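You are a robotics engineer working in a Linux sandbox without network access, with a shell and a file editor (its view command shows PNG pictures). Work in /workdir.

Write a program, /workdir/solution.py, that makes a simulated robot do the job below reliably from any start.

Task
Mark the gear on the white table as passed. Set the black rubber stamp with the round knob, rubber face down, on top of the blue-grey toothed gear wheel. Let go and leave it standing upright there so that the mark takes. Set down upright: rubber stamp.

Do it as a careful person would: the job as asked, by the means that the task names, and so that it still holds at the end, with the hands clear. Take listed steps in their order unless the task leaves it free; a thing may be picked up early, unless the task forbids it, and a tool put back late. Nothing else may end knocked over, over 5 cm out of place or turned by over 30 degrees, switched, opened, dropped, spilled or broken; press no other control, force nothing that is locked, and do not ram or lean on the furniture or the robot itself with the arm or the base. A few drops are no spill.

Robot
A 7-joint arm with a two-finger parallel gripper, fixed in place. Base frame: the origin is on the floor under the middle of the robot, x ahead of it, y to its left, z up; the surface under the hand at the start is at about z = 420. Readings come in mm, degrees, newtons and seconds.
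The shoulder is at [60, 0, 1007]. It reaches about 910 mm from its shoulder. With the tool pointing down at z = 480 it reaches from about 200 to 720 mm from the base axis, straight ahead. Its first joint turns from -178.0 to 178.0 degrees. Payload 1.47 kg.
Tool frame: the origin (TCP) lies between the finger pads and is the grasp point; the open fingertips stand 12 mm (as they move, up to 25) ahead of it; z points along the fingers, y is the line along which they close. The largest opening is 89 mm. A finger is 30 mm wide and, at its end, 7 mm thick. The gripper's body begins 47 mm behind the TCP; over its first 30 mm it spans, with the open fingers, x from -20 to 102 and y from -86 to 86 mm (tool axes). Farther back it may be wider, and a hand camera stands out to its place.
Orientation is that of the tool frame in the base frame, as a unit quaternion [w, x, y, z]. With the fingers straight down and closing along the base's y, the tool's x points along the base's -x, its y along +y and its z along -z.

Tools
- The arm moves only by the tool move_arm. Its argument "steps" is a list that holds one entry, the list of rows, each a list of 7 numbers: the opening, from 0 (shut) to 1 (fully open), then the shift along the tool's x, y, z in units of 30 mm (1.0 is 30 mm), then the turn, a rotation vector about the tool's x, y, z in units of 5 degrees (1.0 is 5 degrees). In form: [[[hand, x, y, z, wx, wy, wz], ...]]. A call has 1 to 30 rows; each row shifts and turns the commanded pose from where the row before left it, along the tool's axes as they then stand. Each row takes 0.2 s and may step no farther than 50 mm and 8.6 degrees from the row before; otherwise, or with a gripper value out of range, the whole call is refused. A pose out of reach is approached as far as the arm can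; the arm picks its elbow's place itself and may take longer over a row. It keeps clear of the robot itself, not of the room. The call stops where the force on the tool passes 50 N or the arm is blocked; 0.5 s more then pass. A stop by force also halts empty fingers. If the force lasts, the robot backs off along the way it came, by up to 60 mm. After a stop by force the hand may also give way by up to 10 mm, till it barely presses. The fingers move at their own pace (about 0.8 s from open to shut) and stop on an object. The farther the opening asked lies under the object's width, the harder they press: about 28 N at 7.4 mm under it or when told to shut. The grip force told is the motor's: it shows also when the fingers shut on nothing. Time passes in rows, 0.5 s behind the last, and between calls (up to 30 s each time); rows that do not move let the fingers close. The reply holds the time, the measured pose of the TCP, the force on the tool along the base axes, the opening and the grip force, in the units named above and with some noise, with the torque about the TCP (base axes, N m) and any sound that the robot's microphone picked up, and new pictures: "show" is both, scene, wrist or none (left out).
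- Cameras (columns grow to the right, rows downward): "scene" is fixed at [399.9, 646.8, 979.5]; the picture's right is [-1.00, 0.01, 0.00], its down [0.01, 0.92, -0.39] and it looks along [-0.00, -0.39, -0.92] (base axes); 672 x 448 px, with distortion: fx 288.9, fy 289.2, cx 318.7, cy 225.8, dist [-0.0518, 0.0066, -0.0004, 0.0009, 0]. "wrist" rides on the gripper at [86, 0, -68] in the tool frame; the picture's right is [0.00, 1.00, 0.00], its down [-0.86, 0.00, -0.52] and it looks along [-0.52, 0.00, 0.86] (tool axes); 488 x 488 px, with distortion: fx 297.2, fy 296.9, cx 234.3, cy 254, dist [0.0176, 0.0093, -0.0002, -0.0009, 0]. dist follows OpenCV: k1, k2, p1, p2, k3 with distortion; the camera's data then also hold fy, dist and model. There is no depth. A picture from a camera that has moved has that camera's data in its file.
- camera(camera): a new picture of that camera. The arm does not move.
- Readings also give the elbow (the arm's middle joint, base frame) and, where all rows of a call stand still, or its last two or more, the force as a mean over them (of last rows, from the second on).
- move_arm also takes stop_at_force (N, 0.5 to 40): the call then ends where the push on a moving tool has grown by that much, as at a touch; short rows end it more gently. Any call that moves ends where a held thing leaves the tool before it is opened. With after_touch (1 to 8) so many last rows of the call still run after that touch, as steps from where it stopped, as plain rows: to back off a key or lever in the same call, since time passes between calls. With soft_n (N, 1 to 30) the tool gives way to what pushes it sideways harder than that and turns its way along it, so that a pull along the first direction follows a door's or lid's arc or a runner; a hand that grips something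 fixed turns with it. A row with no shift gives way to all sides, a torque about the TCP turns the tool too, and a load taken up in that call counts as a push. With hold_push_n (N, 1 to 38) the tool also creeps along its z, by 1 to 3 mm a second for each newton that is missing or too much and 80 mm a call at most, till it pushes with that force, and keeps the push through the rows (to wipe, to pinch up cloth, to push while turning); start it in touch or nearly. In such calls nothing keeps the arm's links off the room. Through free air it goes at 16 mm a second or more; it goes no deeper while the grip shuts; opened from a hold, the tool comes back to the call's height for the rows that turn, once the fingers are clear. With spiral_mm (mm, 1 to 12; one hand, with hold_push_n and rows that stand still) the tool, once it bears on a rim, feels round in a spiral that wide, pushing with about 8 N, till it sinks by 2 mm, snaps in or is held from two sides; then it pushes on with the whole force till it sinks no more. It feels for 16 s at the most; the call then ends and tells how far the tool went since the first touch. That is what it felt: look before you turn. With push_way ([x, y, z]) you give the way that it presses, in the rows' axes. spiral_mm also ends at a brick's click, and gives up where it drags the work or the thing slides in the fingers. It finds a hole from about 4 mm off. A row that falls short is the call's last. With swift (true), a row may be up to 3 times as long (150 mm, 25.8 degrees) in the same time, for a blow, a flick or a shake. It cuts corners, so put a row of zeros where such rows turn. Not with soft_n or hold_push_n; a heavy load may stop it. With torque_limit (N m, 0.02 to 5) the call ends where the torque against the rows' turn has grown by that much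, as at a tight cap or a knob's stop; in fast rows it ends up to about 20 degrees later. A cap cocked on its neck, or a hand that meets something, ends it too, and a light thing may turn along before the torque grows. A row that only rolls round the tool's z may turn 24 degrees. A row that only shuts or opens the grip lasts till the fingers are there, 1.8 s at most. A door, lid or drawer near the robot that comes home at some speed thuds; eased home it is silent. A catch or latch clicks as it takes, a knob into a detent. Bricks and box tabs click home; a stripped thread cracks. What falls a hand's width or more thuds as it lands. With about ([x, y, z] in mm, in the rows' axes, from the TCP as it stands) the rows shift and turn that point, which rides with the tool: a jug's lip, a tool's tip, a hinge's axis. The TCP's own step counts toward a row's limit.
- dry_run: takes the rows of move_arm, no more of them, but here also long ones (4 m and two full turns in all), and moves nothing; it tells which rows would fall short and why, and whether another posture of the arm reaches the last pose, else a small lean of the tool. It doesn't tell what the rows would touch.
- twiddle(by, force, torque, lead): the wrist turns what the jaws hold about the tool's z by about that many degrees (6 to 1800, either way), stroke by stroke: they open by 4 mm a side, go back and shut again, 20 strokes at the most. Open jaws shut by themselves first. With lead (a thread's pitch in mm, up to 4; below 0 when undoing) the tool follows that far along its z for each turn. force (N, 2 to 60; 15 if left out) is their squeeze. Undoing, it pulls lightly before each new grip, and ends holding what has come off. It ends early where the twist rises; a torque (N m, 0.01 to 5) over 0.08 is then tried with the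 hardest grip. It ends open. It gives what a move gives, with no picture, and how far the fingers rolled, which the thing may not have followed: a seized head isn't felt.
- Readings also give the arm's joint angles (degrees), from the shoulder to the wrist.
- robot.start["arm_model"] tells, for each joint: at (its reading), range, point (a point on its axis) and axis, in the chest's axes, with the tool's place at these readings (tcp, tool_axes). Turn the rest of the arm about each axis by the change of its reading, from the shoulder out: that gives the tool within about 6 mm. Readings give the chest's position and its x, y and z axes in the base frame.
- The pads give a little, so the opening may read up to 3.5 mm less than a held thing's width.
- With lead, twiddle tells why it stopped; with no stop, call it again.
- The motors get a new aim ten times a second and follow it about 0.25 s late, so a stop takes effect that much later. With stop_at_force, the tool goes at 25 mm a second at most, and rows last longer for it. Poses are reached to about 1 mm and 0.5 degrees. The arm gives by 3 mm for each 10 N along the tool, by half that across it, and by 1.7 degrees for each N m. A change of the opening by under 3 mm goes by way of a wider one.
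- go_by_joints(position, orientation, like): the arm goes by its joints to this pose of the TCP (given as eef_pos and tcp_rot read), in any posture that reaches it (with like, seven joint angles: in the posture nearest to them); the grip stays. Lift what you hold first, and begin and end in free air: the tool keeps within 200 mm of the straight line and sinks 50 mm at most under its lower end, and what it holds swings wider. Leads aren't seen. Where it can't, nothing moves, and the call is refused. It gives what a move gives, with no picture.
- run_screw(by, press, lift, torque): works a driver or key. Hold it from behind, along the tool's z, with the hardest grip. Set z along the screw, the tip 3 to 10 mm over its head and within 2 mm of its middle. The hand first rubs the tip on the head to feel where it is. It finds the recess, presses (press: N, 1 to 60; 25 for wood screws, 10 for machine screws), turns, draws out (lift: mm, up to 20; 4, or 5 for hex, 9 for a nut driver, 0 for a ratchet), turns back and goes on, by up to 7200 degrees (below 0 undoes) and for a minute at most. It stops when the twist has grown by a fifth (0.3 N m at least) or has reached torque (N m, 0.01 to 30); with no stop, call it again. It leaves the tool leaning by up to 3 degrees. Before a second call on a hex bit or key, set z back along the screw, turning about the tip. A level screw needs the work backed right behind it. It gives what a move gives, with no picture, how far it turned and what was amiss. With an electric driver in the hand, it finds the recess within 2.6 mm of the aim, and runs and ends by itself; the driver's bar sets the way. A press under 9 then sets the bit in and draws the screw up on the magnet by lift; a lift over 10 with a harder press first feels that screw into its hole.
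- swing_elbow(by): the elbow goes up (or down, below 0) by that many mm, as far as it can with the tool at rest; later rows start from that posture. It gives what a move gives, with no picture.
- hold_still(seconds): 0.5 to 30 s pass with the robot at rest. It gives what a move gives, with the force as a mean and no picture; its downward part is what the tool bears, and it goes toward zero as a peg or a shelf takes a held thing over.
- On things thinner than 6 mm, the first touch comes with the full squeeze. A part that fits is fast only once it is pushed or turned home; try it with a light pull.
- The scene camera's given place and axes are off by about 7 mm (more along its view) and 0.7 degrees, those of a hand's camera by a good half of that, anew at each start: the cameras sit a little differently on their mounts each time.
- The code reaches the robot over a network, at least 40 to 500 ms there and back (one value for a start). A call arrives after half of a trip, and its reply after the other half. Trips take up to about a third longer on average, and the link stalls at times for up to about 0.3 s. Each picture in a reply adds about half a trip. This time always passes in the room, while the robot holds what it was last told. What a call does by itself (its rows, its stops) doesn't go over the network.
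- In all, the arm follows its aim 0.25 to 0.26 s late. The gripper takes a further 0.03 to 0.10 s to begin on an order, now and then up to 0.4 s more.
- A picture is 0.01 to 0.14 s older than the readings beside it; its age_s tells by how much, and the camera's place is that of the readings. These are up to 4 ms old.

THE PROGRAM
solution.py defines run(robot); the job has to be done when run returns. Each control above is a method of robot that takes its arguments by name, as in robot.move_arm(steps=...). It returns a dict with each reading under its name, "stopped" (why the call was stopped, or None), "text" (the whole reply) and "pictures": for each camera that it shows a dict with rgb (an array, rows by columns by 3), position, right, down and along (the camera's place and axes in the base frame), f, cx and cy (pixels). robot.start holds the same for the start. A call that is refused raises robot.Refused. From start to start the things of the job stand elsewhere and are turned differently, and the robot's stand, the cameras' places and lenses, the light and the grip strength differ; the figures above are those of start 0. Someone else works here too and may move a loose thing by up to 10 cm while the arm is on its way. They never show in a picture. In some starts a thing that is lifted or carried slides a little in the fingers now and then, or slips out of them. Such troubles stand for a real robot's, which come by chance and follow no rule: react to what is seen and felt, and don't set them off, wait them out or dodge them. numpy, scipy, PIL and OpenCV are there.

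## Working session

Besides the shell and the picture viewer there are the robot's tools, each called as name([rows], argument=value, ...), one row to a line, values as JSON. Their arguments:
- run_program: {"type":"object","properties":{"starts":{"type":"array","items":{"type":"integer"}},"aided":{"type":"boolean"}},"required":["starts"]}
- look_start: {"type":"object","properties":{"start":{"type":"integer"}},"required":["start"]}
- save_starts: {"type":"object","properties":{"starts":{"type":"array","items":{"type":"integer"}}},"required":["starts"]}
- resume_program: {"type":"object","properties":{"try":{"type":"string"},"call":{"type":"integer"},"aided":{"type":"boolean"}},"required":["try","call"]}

Start 0 reads:
clock: 0.0
eef_pos: [435.9, 272.0, 636.4]
tcp_rot: [0.0, 0.0, 1.0, 0.0]
contact_force: [-0.1, -0.1, 1.1]
ft_torque: [-0.04, 0.03, -0.01]
grip_width: 89.1
gripper_force: 0.0
joint angles: [29.9, 40.5, 4.4, 125.4, -11.5, 14.5, -135.5]
elbow: [258.9, 118.7, 1194.7]
chest position: [-0.1, -0.2, 1006.8]
chest axes: [[1.0, -0.0002, 0.0], [0.0002, 1.0, 0.0], [0.0, 0.0, 1.0]]
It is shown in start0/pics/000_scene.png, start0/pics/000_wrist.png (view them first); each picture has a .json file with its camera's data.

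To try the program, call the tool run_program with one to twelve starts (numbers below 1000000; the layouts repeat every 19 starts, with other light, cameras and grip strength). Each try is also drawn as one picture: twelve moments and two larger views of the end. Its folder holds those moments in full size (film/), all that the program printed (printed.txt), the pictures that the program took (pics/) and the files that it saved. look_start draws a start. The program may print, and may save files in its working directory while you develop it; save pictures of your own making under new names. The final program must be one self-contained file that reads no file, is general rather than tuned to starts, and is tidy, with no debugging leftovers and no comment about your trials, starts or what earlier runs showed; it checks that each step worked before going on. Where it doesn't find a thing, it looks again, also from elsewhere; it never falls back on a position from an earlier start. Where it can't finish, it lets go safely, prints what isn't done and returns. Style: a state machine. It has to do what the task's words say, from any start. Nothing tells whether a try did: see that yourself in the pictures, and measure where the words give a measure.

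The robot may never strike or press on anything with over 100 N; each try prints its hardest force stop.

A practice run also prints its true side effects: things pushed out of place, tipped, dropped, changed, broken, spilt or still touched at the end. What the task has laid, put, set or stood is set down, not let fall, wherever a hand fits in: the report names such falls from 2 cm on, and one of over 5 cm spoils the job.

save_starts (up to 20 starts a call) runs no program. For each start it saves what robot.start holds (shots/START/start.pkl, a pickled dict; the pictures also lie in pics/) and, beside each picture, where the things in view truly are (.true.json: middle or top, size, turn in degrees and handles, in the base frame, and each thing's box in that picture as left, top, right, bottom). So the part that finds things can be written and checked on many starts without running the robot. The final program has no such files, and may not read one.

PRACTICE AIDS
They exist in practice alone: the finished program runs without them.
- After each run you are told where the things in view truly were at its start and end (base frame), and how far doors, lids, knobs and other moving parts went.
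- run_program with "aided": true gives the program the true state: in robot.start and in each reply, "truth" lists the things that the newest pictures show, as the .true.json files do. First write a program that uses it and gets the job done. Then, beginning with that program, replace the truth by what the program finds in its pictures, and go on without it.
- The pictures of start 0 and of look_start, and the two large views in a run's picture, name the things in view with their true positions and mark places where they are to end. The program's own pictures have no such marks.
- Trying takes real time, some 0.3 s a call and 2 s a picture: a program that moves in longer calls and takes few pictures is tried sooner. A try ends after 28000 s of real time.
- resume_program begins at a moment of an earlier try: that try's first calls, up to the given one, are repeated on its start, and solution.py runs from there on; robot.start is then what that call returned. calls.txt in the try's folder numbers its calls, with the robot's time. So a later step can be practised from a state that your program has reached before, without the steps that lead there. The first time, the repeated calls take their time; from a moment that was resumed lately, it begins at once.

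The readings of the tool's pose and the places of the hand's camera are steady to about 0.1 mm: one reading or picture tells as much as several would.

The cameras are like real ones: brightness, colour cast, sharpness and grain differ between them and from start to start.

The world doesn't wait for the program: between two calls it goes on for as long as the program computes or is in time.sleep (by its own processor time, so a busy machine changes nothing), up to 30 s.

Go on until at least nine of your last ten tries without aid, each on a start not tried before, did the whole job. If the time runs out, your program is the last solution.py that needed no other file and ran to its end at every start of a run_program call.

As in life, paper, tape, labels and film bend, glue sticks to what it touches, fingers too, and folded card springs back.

```bash
cd /workdir; ls -laR . | head -50; cat start0/pics/*.json; nproc; python3 -V; python3 -c "import cv2, scipy, numpy; print(cv2.__version__, scipy.__version__, numpy.__version__)"
```

```text
.:
total 16
drwxr-xr-x  4 agent agent 4096 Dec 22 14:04 .
drwxr-xr-x 22 root  root  4096 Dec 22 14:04 ..
drwxr-xr-x  2 agent agent 4096 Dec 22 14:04 pics
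drwxr-xr-x  3 agent agent 4096 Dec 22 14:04 start0

./pics:
total 8
drwxr-xr-x 2 agent agent 4096 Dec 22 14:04 .
drwxr-xr-x 4 agent agent 4096 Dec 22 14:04 ..

./start0:
total 12
drwxr-xr-x 3 agent agent 4096 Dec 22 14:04 .
drwxr-xr-x 4 agent agent 4096 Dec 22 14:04 ..
drwxr-xr-x 2 agent agent 4096 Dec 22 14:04 pics

./start0/pics:
total 560
drwxr-xr-x 2 agent agent   4096 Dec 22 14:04 .
drwxr-xr-x 3 agent agent   4096 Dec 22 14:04 ..
-rw-r--r-- 1 agent agent    271 Jan  1  1970 000_scene.json
-rw-r--r-- 1 agent agent 321192 Jan  1  1970 000_scene.png
-rw-r--r-- 1 agent agent    267 Jan  1  1970 000_wrist.json
-rw-r--r-- 1 agent agent 232130 Jan  1  1970 000_wrist.png
{"position": [399.9, 646.8, 979.5], "right": [-1.0, 0.0082, 0.0], "down": [0.0075, 0.9194, -0.3932], "along": [-0.0032, -0.3932, -0.9195], "f": 288.9, "cx": 318.7, "cy": 225.8, "fy": 289.2, "dist": [-0.0518, 0.0066, -0.0004, 0.0009, 0], "model": "radial", "age_s": 0.089}{"position": [349.0, 272.3, 705.1], "right": [0.001, 1.0, 0.0017], "down": [0.855, -0.0017, 0.5186], "along": [0.5186, 0.001, -0.855], "f": 297.2, "cx": 234.3, "cy": 254.0, "fy": 296.9, "dist": [0.0176, 0.0093, -0.0002, -0.0009, 0], "model": "radial", "age_s": 0.104}2
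Python 3.13.15
4.12.0 1.16.1 2.3.5
```

View /workdir/start0/pics/000_scene.png

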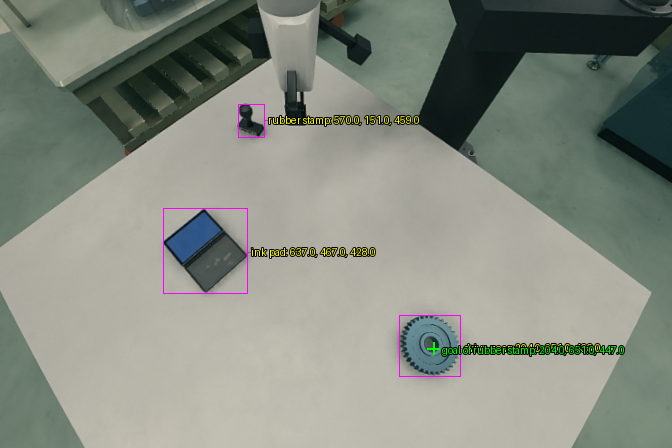

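View /workdir/start0/pics/000_wrist.png

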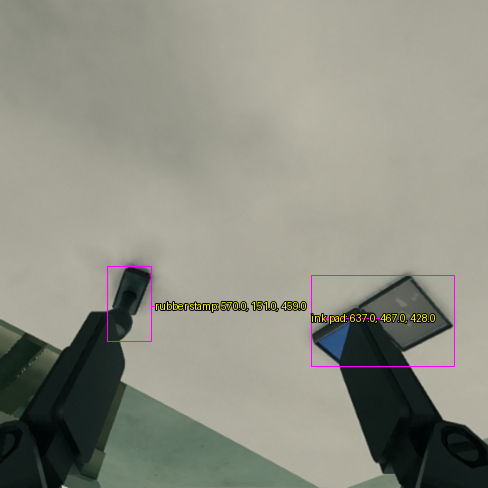

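save_starts(starts=[0,1,2,3,4,5,6,7,8,9,10,11,12,13,14,15,16,17,18])

```text
shots/0: start.pkl, pics/000_scene.true.json, pics/000_wrist.true.json
shots/1: start.pkl, pics/000_scene.true.json, pics/000_wrist.true.json
shots/2: start.pkl, pics/000_scene.true.json, pics/000_wrist.true.json
shots/3: start.pkl, pics/000_scene.true.json, pics/000_wrist.true.json
shots/4: start.pkl, pics/000_scene.true.json, pics/000_wrist.true.json
shots/5: start.pkl, pics/000_scene.true.json, pics/000_wrist.true.json
shots/6: start.pkl, pics/000_scene.true.json, pics/000_wrist.true.json
shots/7: start.pkl, pics/000_scene.true.json, pics/000_wrist.true.json
shots/8: start.pkl, pics/000_scene.true.json, pics/000_wrist.true.json
shots/9: start.pkl, pics/000_scene.true.json, pics/000_wrist.true.json
shots/10: start.pkl, pics/000_scene.true.json, pics/000_wrist.true.json
shots/11: start.pkl, pics/000_scene.true.json, pics/000_wrist.true.json
shots/12: start.pkl, pics/000_scene.true.json, pics/000_wrist.true.json
shots/13: start.pkl, pics/000_scene.true.json, pics/000_wrist.true.json
shots/14: start.pkl, pics/000_scene.true.json, pics/000_wrist.true.json
shots/15: start.pkl, pics/000_scene.true.json, pics/000_wrist.true.json
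shots/16: start.pkl, pics/000_scene.true.json, pics/000_wrist.true.json
shots/17: start.pkl, pics/000_scene.true.json, pics/000_wrist.true.json
shots/18: start.pkl, pics/000_scene.true.json, pics/000_wrist.true.json
```

```bash
cd /workdir; ls shots/0 shots/0/pics; cat shots/0/pics/*.true.json; python3 -c "
import pickle
d=pickle.load(open('shots/0/start.pkl','rb'))
for k,v in d.items():
    if k=='pictures':
        for c,p in v.items():
            print(c,{a:(b if a!='rgb' else b.shape) for a,b in p.items()})
    else: print(k,repr(v))
"
python3 -c "
import json,pickle
for i in range(19):
    d=pickle.load(open(f'shots/{i}/start.pkl','rb'))
    print(i,d['eef_pos'],d['tcp_rot'],d['pictures']['scene']['position'],d['pictures']['scene']['along'],d['pictures']['scene']['f'])
    print('   ',json.load(open(f'shots/{i}/pics/000_scene.true.json')))
"
```

```text
shots/0:
pics
start.pkl

shots/0/pics:
000_scene.json
000_scene.png
000_scene.true.json
000_wrist.json
000_wrist.png
000_wrist.true.json
{"time_s": 0.0, "things": [{"name": "rubber stamp", "centre": [570.0, 151.0, 459.0], "size": [62.0, 32.0, 78.0], "yaw": 155.0, "tilt": 0, "foot_top_z": [420.0, 498.0], "handles": [[570.0, 151.0, 481.0]], "box": [238, 104, 264, 137]}, {"name": "drive gear", "centre": [204.0, 651.0, 433.0], "size": [100.0, 100.0, 26.0], "yaw": 159.0, "tilt": 0, "foot_top_z": [420.0, 446.0], "box": [399, 315, 460, 376]}, {"name": "ink pad", "centre": [637.0, 467.0, 428.0], "size": [110.0, 144.0, 16.0], "yaw": 45.0, "tilt": 0, "foot_top_z": [420.0, 436.0], "box": [163, 208, 247, 293]}]}{"time_s": 0.0, "things": [{"name": "rubber stamp", "centre": [570.0, 151.0, 459.0], "size": [62.0, 32.0, 78.0], "yaw": 155.0, "tilt": 0, "foot_top_z": [420.0, 498.0], "handles": [[570.0, 151.0, 481.0]], "box": [107, 266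, 151, 341]}, {"name": "drive gear", "centre": [204.0, 651.0, 433.0], "size": [100.0, 100.0, 26.0], "yaw": 159.0, "tilt": 0, "foot_top_z": [420.0, 446.0]}, {"name": "ink pad", "centre": [637.0, 467.0, 428.0], "size": [110.0, 144.0, 16.0], "yaw": 45.0, "tilt": 0, "foot_top_z": [420.0, 436.0], "box": [311, 275, 454, 366]}]}stopped None
text 'clock: 0.0\neef_pos: [435.9, 272.0, 636.4]\ntcp_rot: [0.0, 0.0, 1.0, 0.0]\ncontact_force: [-0.1, -0.1, 1.1]\nft_torque: [-0.04, 0.03, -0.01]\ngrip_width: 89.1\ngripper_force: 0.0\njoint angles: [29.9, 40.5, 4.4, 125.4, -11.5, 14.5, -135.5]\nelbow: [258.9, 118.7, 1194.7]\nchest position: [-0.1, -0.2, 1006.8]\nchest axes: [[1.0, -0.0002, 0.0], [0.0002, 1.0, 0.0], [0.0, 0.0, 1.0]]'
clock 0.0
eef_pos [435.9, 272.0, 636.4]
tcp_rot [0.0, 0.0, 1.0, 0.0]
contact_force [-0.1, -0.1, 1.1]
ft_torque [-0.04, 0.03, -0.01]
grip_width 89.1
gripper_force 0.0
joint angles [29.9, 40.5, 4.4, 125.4, -11.5, 14.5, -135.5]
elbow [258.9, 118.7, 1194.7]
chest position [-0.1, -0.2, 1006.8]
chest axes [[1.0, -0.0002, 0.0], [0.0002, 1.0, 0.0], [0.0, 0.0, 1.0]]
scene {'position': array([399.9, 646.8, 979.5]), 'right': array([-1.    ,  0.0082,  0.    ]), 'down': array([ 0.0075,  0.9194, -0.3932]), 'along': array([-0.0032, -0.3932, -0.9195]), 'f': 288.9, 'cx': 318.7, 'cy': 225.8, 'fy': 289.2, 'dist': array([-0.0518,  0.0066, -0.0004,  0.0009,  0.    ]), 'model': 'radial', 'age_s': 0.089, 'rgb': (448, 672, 3)}
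wrist {'position': array([349. , 272.3, 705.1]), 'right': array([0.001 , 1.    , 0.0017]), 'down': array([ 0.855 , -0.0017,  0.5186]), 'along': array([ 0.5186,  0.001 , -0.855 ]), 'f': 297.2, 'cx': 234.3, 'cy': 254.0, 'fy': 296.9, 'dist': array([ 0.0176,  0.0093, -0.0002, -0.0009,  0.    ]), 'model': 'radial', 'age_s': 0.104, 'rgb': (488, 488, 3)}
arm_model {'at': [29.95, 40.49, 4.41, 125.4, -11.54, 14.47, -135.5], 'range': [[-175.0, 175.0], [-116.0, 118.0], [-175.0, 175.0], [-3.0, 181.0], [-175.0, 175.0], [-95.0, 178.0], [-175.0, 175.0]], 'point': [[60.0, 0.0, 0.0], [60.0, 0.0, 0.0], [224.9, 95.0, 222.8], [257.3, 118.3, 188.8], [381.7, 218.8, -123.8], [381.7, 218.8, -123.8], [436.0, 272.0, -220.8]], 'axis': [[0.0, 0.0, 1.0], [-0.4992, 0.8665, 0.0], [0.5627, 0.3241, 0.7605], [-0.5484, 0.8347, 0.05], [0.1783, 0.1751, -0.9683], [-0.7007, 0.7134, 0.0], [0.0, 0.0, -1.0]], 'slides': [False, False, False, False, False, False, False], 'tcp': [436.0, 272.1, -370.6], 'tool_axes': [[-1.0, 0.0003, 0.0], [0.0003, 1.0, 0.0], [0.0, 0.0, -1.0]]}
0 [435.9, 272.0, 636.4] [0.0, 0.0, 1.0, 0.0] [399.9 646.8 979.5] [-0.0032 -0.3932 -0.9195] 288.9
    {'time_s': 0.0, 'things': [{'name': 'rubber stamp', 'centre': [570.0, 151.0, 459.0], 'size': [62.0, 32.0, 78.0], 'yaw': 155.0, 'tilt': 0, 'foot_top_z': [420.0, 498.0], 'handles': [[570.0, 151.0, 481.0]], 'box': [238, 104, 264, 137]}, {'name': 'drive gear', 'centre': [204.0, 651.0, 433.0], 'size': [100.0, 100.0, 26.0], 'yaw': 159.0, 'tilt': 0, 'foot_top_z': [420.0, 446.0], 'box': [399, 315, 460, 376]}, {'name': 'ink pad', 'centre': [637.0, 467.0, 428.0], 'size': [110.0, 144.0, 16.0], 'yaw': 45.0, 'tilt': 0, 'foot_top_z': [420.0, 436.0], 'box': [163, 208, 247, 293]}]}
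1 [251.1, -322.7, 680.7] [0.0, 0.0, 1.0, 0.0] [ 54.9 643.6 985.6] [ 0.6014 -0.7802 -0.172 ] 347.8
    {'time_s': 0.0, 'things': [{'name': 'rubber stamp', 'centre': [417.0, -141.0, 459.0], 'size': [62.0, 32.0, 78.0], 'yaw': 66.0, 'tilt': 0, 'foot_top_z': [420.0, 498.0], 'handles': [[417.0, -141.0, 481.0]], 'box': [376, 354, 400, 387]}, {'name': 'drive gear', 'centre': [674.0, 17.0, 433.0], 'size': [100.0, 100.0, 26.0], 'yaw': 13.0, 'tilt': 0, 'foot_top_z': [420.0, 446.0], 'box': [260, 357, 296, 387]}, {'name': 'ink pad', 'centre': [550.0, -184.0, 428.0], 'size': [110.0, 144.0, 16.0], 'yaw': 0.0, 'tilt': 0, 'foot_top_z': [420.0, 436.0], 'box': [326, 340, 381, 376]}]}
2 [276.9, 276.7, 634.4] [0.0, 0.0, 1.0, 0.0] [ 55.3 501.1 980.9] [ 0.6537  0.145  -0.7428] 261.9
    {'time_s': 0.0, 'things': [{'name': 'rubber stamp', 'centre': [506.0, 295.0, 459.0], 'size': [62.0, 32.0, 78.0], 'yaw': 74.0, 'tilt': 0, 'foot_top_z': [420.0, 498.0], 'handles': [[506.0, 295.0, 481.0]], 'box': [413, 241, 438, 270]}, {'name': 'drive gear', 'centre': [148.0, 514.0, 433.0], 'size': [100.0, 100.0, 26.0], 'yaw': -15.0, 'tilt': 0, 'foot_top_z': [420.0, 446.0], 'box': [289, 362, 344, 425]}, {'name': 'ink pad', 'centre': [519.0, 490.0, 428.0], 'size': [110.0, 144.0, 16.0], 'yaw': 45.0, 'tilt': 0, 'foot_top_z': [420.0, 436.0], 'box': [321, 221, 386, 272]}]}
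3 [354.3, 116.0, 638.2] [0.0, 0.0, 1.0, 0.0] [222.6 498.  979.6] [ 0.3202 -0.2443 -0.9153] 336.9
    {'time_s': 0.0, 'things': [{'name': 'rubber stamp', 'centre': [433.0, 594.0, 459.0], 'size': [62.0, 32.0, 78.0], 'yaw': 33.0, 'tilt': 0, 'foot_top_z': [420.0, 498.0], 'handles': [[433.0, 594.0, 481.0]], 'box': [173, 283, 217, 315]}, {'name': 'drive gear', 'centre': [266.0, 496.0, 433.0], 'size': [100.0, 100.0, 26.0], 'yaw': 85.0, 'tilt': 0, 'foot_top_z': [420.0, 446.0], 'box': [269, 314, 334, 382]}]}
4 [347.0, 352.7, 641.9] [0.0, 0.0, 1.0, 0.0] [  56.8 -496.7 1143.7] [ 0.8239  0.3946 -0.4067] 331.6
    {'time_s': 0.0, 'things': [{'name': 'rubber stamp', 'centre': [455.0, 292.0, 459.0], 'size': [62.0, 32.0, 78.0], 'yaw': 28.0, 'tilt': 0, 'foot_top_z': [420.0, 498.0], 'handles': [[455.0, 292.0, 481.0]], 'box': [121, 329, 142, 360]}, {'name': 'drive gear', 'centre': [400.0, 486.0, 433.0], 'size': [100.0, 100.0, 26.0], 'yaw': 18.0, 'tilt': 0, 'foot_top_z': [420.0, 446.0], 'box': [52, 323, 94, 354]}, {'name': 'ink pad', 'centre': [688.0, 302.0, 428.0], 'size': [110.0, 144.0, 16.0], 'yaw': 45.0, 'tilt': 0, 'foot_top_z': [420.0, 436.0], 'box': [165, 291, 211, 322]}]}
5 [374.0, 39.3, 674.9] [0.0, 0.0, 1.0, 0.001] [ 54.7 647.1 981. ] [ 0.5735 -0.3534 -0.739 ] 314.2
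    {'time_s': 0.0, 'things': [{'name': 'rubber stamp', 'centre': [387.0, 190.0, 459.0], 'size': [62.0, 32.0, 78.0], 'yaw': 68.0, 'tilt': 0, 'foot_top_z': [420.0, 498.0], 'handles': [[387.0, 190.0, 481.0]], 'box': [387, 198, 414, 229]}, {'name': 'drive gear', 'centre': [115.0, 438.0, 433.0], 'size': [100.0, 100.0, 26.0], 'yaw': -37.0, 'tilt': 0, 'foot_top_z': [420.0, 446.0], 'box': [369, 345, 433, 412]}]}
6 [358.5, 168.8, 689.1] [0.0, 0.0, 1.0, 0.0] [224.2 497.2 980.5] [ 0.5123 -0.3477 -0.7852] 369.6
    {'time_s': 0.0, 'things': [{'name': 'rubber stamp', 'centre': [427.0, 71.0, 459.0], 'size': [62.0, 32.0, 78.0], 'yaw': -129.0, 'tilt': 0, 'foot_top_z': [420.0, 498.0], 'handles': [[427.0, 71.0, 481.0]], 'box': [429, 204, 466, 241]}, {'name': 'drive gear', 'centre': [481.0, 484.0, 433.0], 'size': [100.0, 100.0, 26.0], 'yaw': 79.0, 'tilt': 0, 'foot_top_z': [420.0, 446.0], 'box': [200, 294, 268, 362]}]}
7 [-58.5, 490.3, 674.2] [0.0, 0.0, 1.0, 0.0] [ 402.2 -493.9  982.2] [ 0.2789  0.753  -0.596 ] 328.2
    {'time_s': 0.0, 'things': [{'name': 'rubber stamp', 'centre': [274.0, 263.0, 459.0], 'size': [62.0, 32.0, 78.0], 'yaw': 21.0, 'tilt': 0, 'foot_top_z': [420.0, 498.0], 'handles': [[274.0, 263.0, 481.0]], 'box': [165, 220, 191, 252]}, {'name': 'drive gear', 'centre': [173.0, 530.0, 433.0], 'size': [100.0, 100.0, 26.0], 'yaw': -88.0, 'tilt': 0, 'foot_top_z': [420.0, 446.0], 'box': [126, 187, 160, 211]}]}
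8 [379.1, -54.9, 681.6] [0.0, 0.0, 1.0, 0.0] [  54.4 -498.7 1140.2] [ 0.5441  0.1527 -0.825 ] 304.8
    {'time_s': 0.0, 'things': [{'name': 'rubber stamp', 'centre': [530.0, -26.0, 459.0], 'size': [62.0, 32.0, 78.0], 'yaw': -49.0, 'tilt': 0, 'foot_top_z': [420.0, 498.0], 'handles': [[530.0, -26.0, 481.0]], 'box': [201, 182, 224, 207]}, {'name': 'drive gear', 'centre': [441.0, 321.0, 433.0], 'size': [100.0, 100.0, 26.0], 'yaw': 87.0, 'tilt': 0, 'foot_top_z': [420.0, 446.0], 'box': [80, 183, 118, 211]}]}
9 [114.2, 420.7, 680.8] [0.0, 0.0, 1.0, 0.0] [ 402.  -642.7 1144.1] [ 0.2453  0.9021 -0.355 ] 358.1
    {'time_s': 0.0, 'things': [{'name': 'rubber stamp', 'centre': [475.0, 336.0, 459.0], 'size': [62.0, 32.0, 78.0], 'yaw': 123.0, 'tilt': 0, 'foot_top_z': [420.0, 498.0], 'handles': [[475.0, 336.0, 481.0]], 'box': [254, 306, 272, 333]}, {'name': 'drive gear', 'centre': [463.0, 519.0, 433.0], 'size': [100.0, 100.0, 26.0], 'yaw': 1.0, 'tilt': 0, 'foot_top_z': [420.0, 446.0], 'box': [240, 285, 267, 306]}]}
10 [442.2, -16.1, 701.0] [0.0, 0.0, 1.0, 0.0] [ 225.9 -646.8 1142.3] [ 0.7227  0.3884 -0.5717] 378.2
    {'time_s': 0.0, 'things': [{'name': 'rubber stamp', 'centre': [375.0, -9.0, 459.0], 'size': [62.0, 32.0, 78.0], 'yaw': -125.0, 'tilt': 0, 'foot_top_z': [420.0, 498.0], 'handles': [[375.0, -9.0, 481.0]], 'box': [65, 364, 94, 404]}, {'name': 'drive gear', 'centre': [565.0, 149.0, 433.0], 'size': [100.0, 100.0, 26.0], 'yaw': 60.0, 'tilt': 0, 'foot_top_z': [420.0, 446.0], 'box': [88, 283, 133, 319]}, {'name': 'ink pad', 'centre': [700.0, 34.0, 428.0], 'size': [110.0, 144.0, 16.0], 'yaw': 0.0, 'tilt': 0, 'foot_top_z': [420.0, 436.0], 'box': [148, 264, 216, 308]}]}
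11 [59.8, 356.2, 646.3] [0.0, 0.0, 1.0, 0.0] [219.1 498.  979.1] [-0.1122 -0.2376 -0.9649] 332.2
    {'time_s': 0.0, 'things': [{'name': 'rubber stamp', 'centre': [384.0, 235.0, 459.0], 'size': [62.0, 32.0, 78.0], 'yaw': -66.0, 'tilt': 0, 'foot_top_z': [420.0, 498.0], 'handles': [[384.0, 235.0, 481.0]], 'box': [150, 200, 191, 236]}, {'name': 'drive gear', 'centre': [268.0, 548.0, 433.0], 'size': [100.0, 100.0, 26.0], 'yaw': 157.0, 'tilt': 0, 'foot_top_z': [420.0, 446.0], 'box': [271, 328, 336, 397]}]}
12 [473.8, -146.3, 735.5] [0.0, 0.0, 1.0, 0.0] [220.9 493.9 981.6] [ 0.1092 -0.7459 -0.6571] 312.7
    {'time_s': 0.0, 'things': [{'name': 'rubber stamp', 'centre': [549.0, 186.0, 459.0], 'size': [62.0, 32.0, 78.0], 'yaw': -28.0, 'tilt': 0, 'foot_top_z': [420.0, 498.0], 'handles': [[549.0, 186.0, 481.0]], 'box': [166, 295, 197, 333]}, {'name': 'drive gear', 'centre': [373.0, 280.0, 433.0], 'size': [100.0, 100.0, 26.0], 'yaw': -74.0, 'tilt': 0, 'foot_top_z': [420.0, 446.0], 'box': [220, 348, 281, 412]}]}
13 [397.7, 336.5, 734.5] [0.0, 0.0, 1.0, 0.0] [  51.9  645.3 1140.5] [ 0.2274 -0.5646 -0.7934] 346.2
    {'time_s': 0.0, 'things': [{'name': 'rubber stamp', 'centre': [318.0, 379.0, 459.0], 'size': [62.0, 32.0, 78.0], 'yaw': -168.0, 'tilt': 0, 'foot_top_z': [420.0, 498.0], 'handles': [[318.0, 379.0, 481.0]], 'box': [243, 283, 274, 311]}, {'name': 'drive gear', 'centre': [297.0, 604.0, 433.0], 'size': [100.0, 100.0, 26.0], 'yaw': 40.0, 'tilt': 0, 'foot_top_z': [420.0, 446.0], 'box': [183, 379, 242, 442]}, {'name': 'ink pad', 'centre': [622.0, 523.0, 428.0], 'size': [110.0, 144.0, 16.0], 'yaw': 45.0, 'tilt': 0, 'foot_top_z': [420.0, 436.0], 'box': [82, 277, 139, 354]}]}
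14 [360.2, 155.6, 724.5] [0.0, 0.0, 1.0, 0.0] [ 220.1 -492.7  983.3] [ 0.0114  0.8958 -0.4442] 321.3
    {'time_s': 0.0, 'things': [{'name': 'rubber stamp', 'centre': [689.0, 225.0, 459.0], 'size': [62.0, 32.0, 78.0], 'yaw': -112.0, 'tilt': 0, 'foot_top_z': [420.0, 498.0], 'handles': [[689.0, 225.0, 481.0]], 'box': [468, 264, 485, 295]}, {'name': 'drive gear', 'centre': [342.0, 445.0, 433.0], 'size': [100.0, 100.0, 26.0], 'yaw': -10.0, 'tilt': 0, 'foot_top_z': [420.0, 446.0], 'box': [331, 237, 361, 258]}]}
15 [-5.7, 482.7, 661.8] [0.0, 0.0, 1.0, 0.0] [ 397.3  499.9 1139.2] [-0.3218 -0.0073 -0.9468] 374.8
    {'time_s': 0.0, 'things': [{'name': 'rubber stamp', 'centre': [491.0, 278.0, 459.0], 'size': [62.0, 32.0, 78.0], 'yaw': -155.0, 'tilt': 0, 'foot_top_z': [420.0, 498.0], 'handles': [[491.0, 278.0, 481.0]], 'box': [160, 384, 195, 425]}, {'name': 'drive gear', 'centre': [219.0, 578.0, 433.0], 'size': [100.0, 100.0, 26.0], 'yaw': -80.0, 'tilt': 0, 'foot_top_z': [420.0, 446.0], 'box': [329, 232, 381, 285]}]}
16 [481.0, 113.2, 726.4] [0.0, 0.0, 1.0, 0.0] [  50.1  643.9 1141.4] [ 0.0131 -0.7361 -0.6767] 308.9
    {'time_s': 0.0, 'things': [{'name': 'rubber stamp', 'centre': [713.0, 154.0, 459.0], 'size': [62.0, 32.0, 78.0], 'yaw': -75.0, 'tilt': 0, 'foot_top_z': [420.0, 498.0], 'handles': [[713.0, 154.0, 481.0]], 'box': [73, 270, 98, 299]}, {'name': 'drive gear', 'centre': [284.0, 366.0, 433.0], 'size': [100.0, 100.0, 26.0], 'yaw': -87.0, 'tilt': 0, 'foot_top_z': [420.0, 446.0], 'box': [193, 345, 240, 393]}, {'name': 'ink pad', 'centre': [742.0, 319.0, 428.0], 'size': [110.0, 144.0, 16.0], 'yaw': 45.0, 'tilt': 0, 'foot_top_z': [420.0, 436.0], 'box': [13, 309, 78, 380]}]}
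17 [278.8, 263.3, 668.2] [0.0, 0.0, 1.0, 0.0] [ 401.2  646.7 1139.6] [ 0.1525 -0.4136 -0.8976] 341.4
    {'time_s': 0.0, 'things': [{'name': 'rubber stamp', 'centre': [634.0, -24.0, 459.0], 'size': [62.0, 32.0, 78.0], 'yaw': -112.0, 'tilt': 0, 'foot_top_z': [420.0, 498.0], 'handles': [[634.0, -24.0, 481.0]], 'box': [316, 88, 337, 120]}, {'name': 'drive gear', 'centre': [392.0, 554.0, 433.0], 'size': [100.0, 100.0, 26.0], 'yaw': 118.0, 'tilt': 0, 'foot_top_z': [420.0, 446.0], 'box': [316, 318, 368, 373]}, {'name': 'ink pad', 'centre': [609.0, 227.0, 428.0], 'size': [110.0, 144.0, 16.0], 'yaw': 45.0, 'tilt': 0, 'foot_top_z': [420.0, 436.0], 'box': [270, 153, 333, 216]}]}
18 [361.9, 339.1, 672.0] [0.0, 0.0, 1.0, 0.0] [  53.1  649.  1139.5] [ 0.3838 -0.1268 -0.9147] 389.7
    {'time_s': 0.0, 'things': [{'name': 'rubber stamp', 'centre': [289.0, 370.0, 459.0], 'size': [62.0, 32.0, 78.0], 'yaw': -53.0, 'tilt': 0, 'foot_top_z': [420.0, 498.0], 'handles': [[289.0, 370.0, 481.0]], 'box': [395, 211, 424, 247]}, {'name': 'drive gear', 'centre': [103.0, 522.0, 433.0], 'size': [100.0, 100.0, 26.0], 'yaw': -25.0, 'tilt': 0, 'foot_top_z': [420.0, 446.0], 'box': [343, 318, 402, 379]}, {'name': 'ink pad', 'centre': [492.0, 498.0, 428.0], 'size': [110.0, 144.0, 16.0], 'yaw': 45.0, 'tilt': 0, 'foot_top_z': [420.0, 436.0], 'box': [278, 129, 354, 203]}]}
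```

```bash
cd /workdir; mkdir -p dev; cat > dev/sheet.py <<'E'
import pickle,cv2,numpy as np,sys
def load(i): return pickle.load(open(f'/workdir/shots/{i}/start.pkl','rb'))
if __name__=='__main__':
  for n,grp in enumerate([range(0,6),range(6,12),range(12,19)]):
    ims=[]
    for i in grp:
        d=load(i); s=d['pictures']['scene']['rgb']; w=cv2.resize(d['pictures']['wrist']['rgb'],(448,448))
        im=np.hstack([s,w]).copy(); cv2.putText(im,str(i),(5,25),0,1,(255,0,0),2); ims.append(im)
    if len(ims)%2: ims.append(ims[0]*0)
    cv2.imwrite(f'dev/sheet{n}.png',np.vstack([np.hstack(ims[k:k+2]) for k in range(0,len(ims),2)])[:,:,::-1])
E
python3 dev/sheet.py
```

```text
(no output)
```

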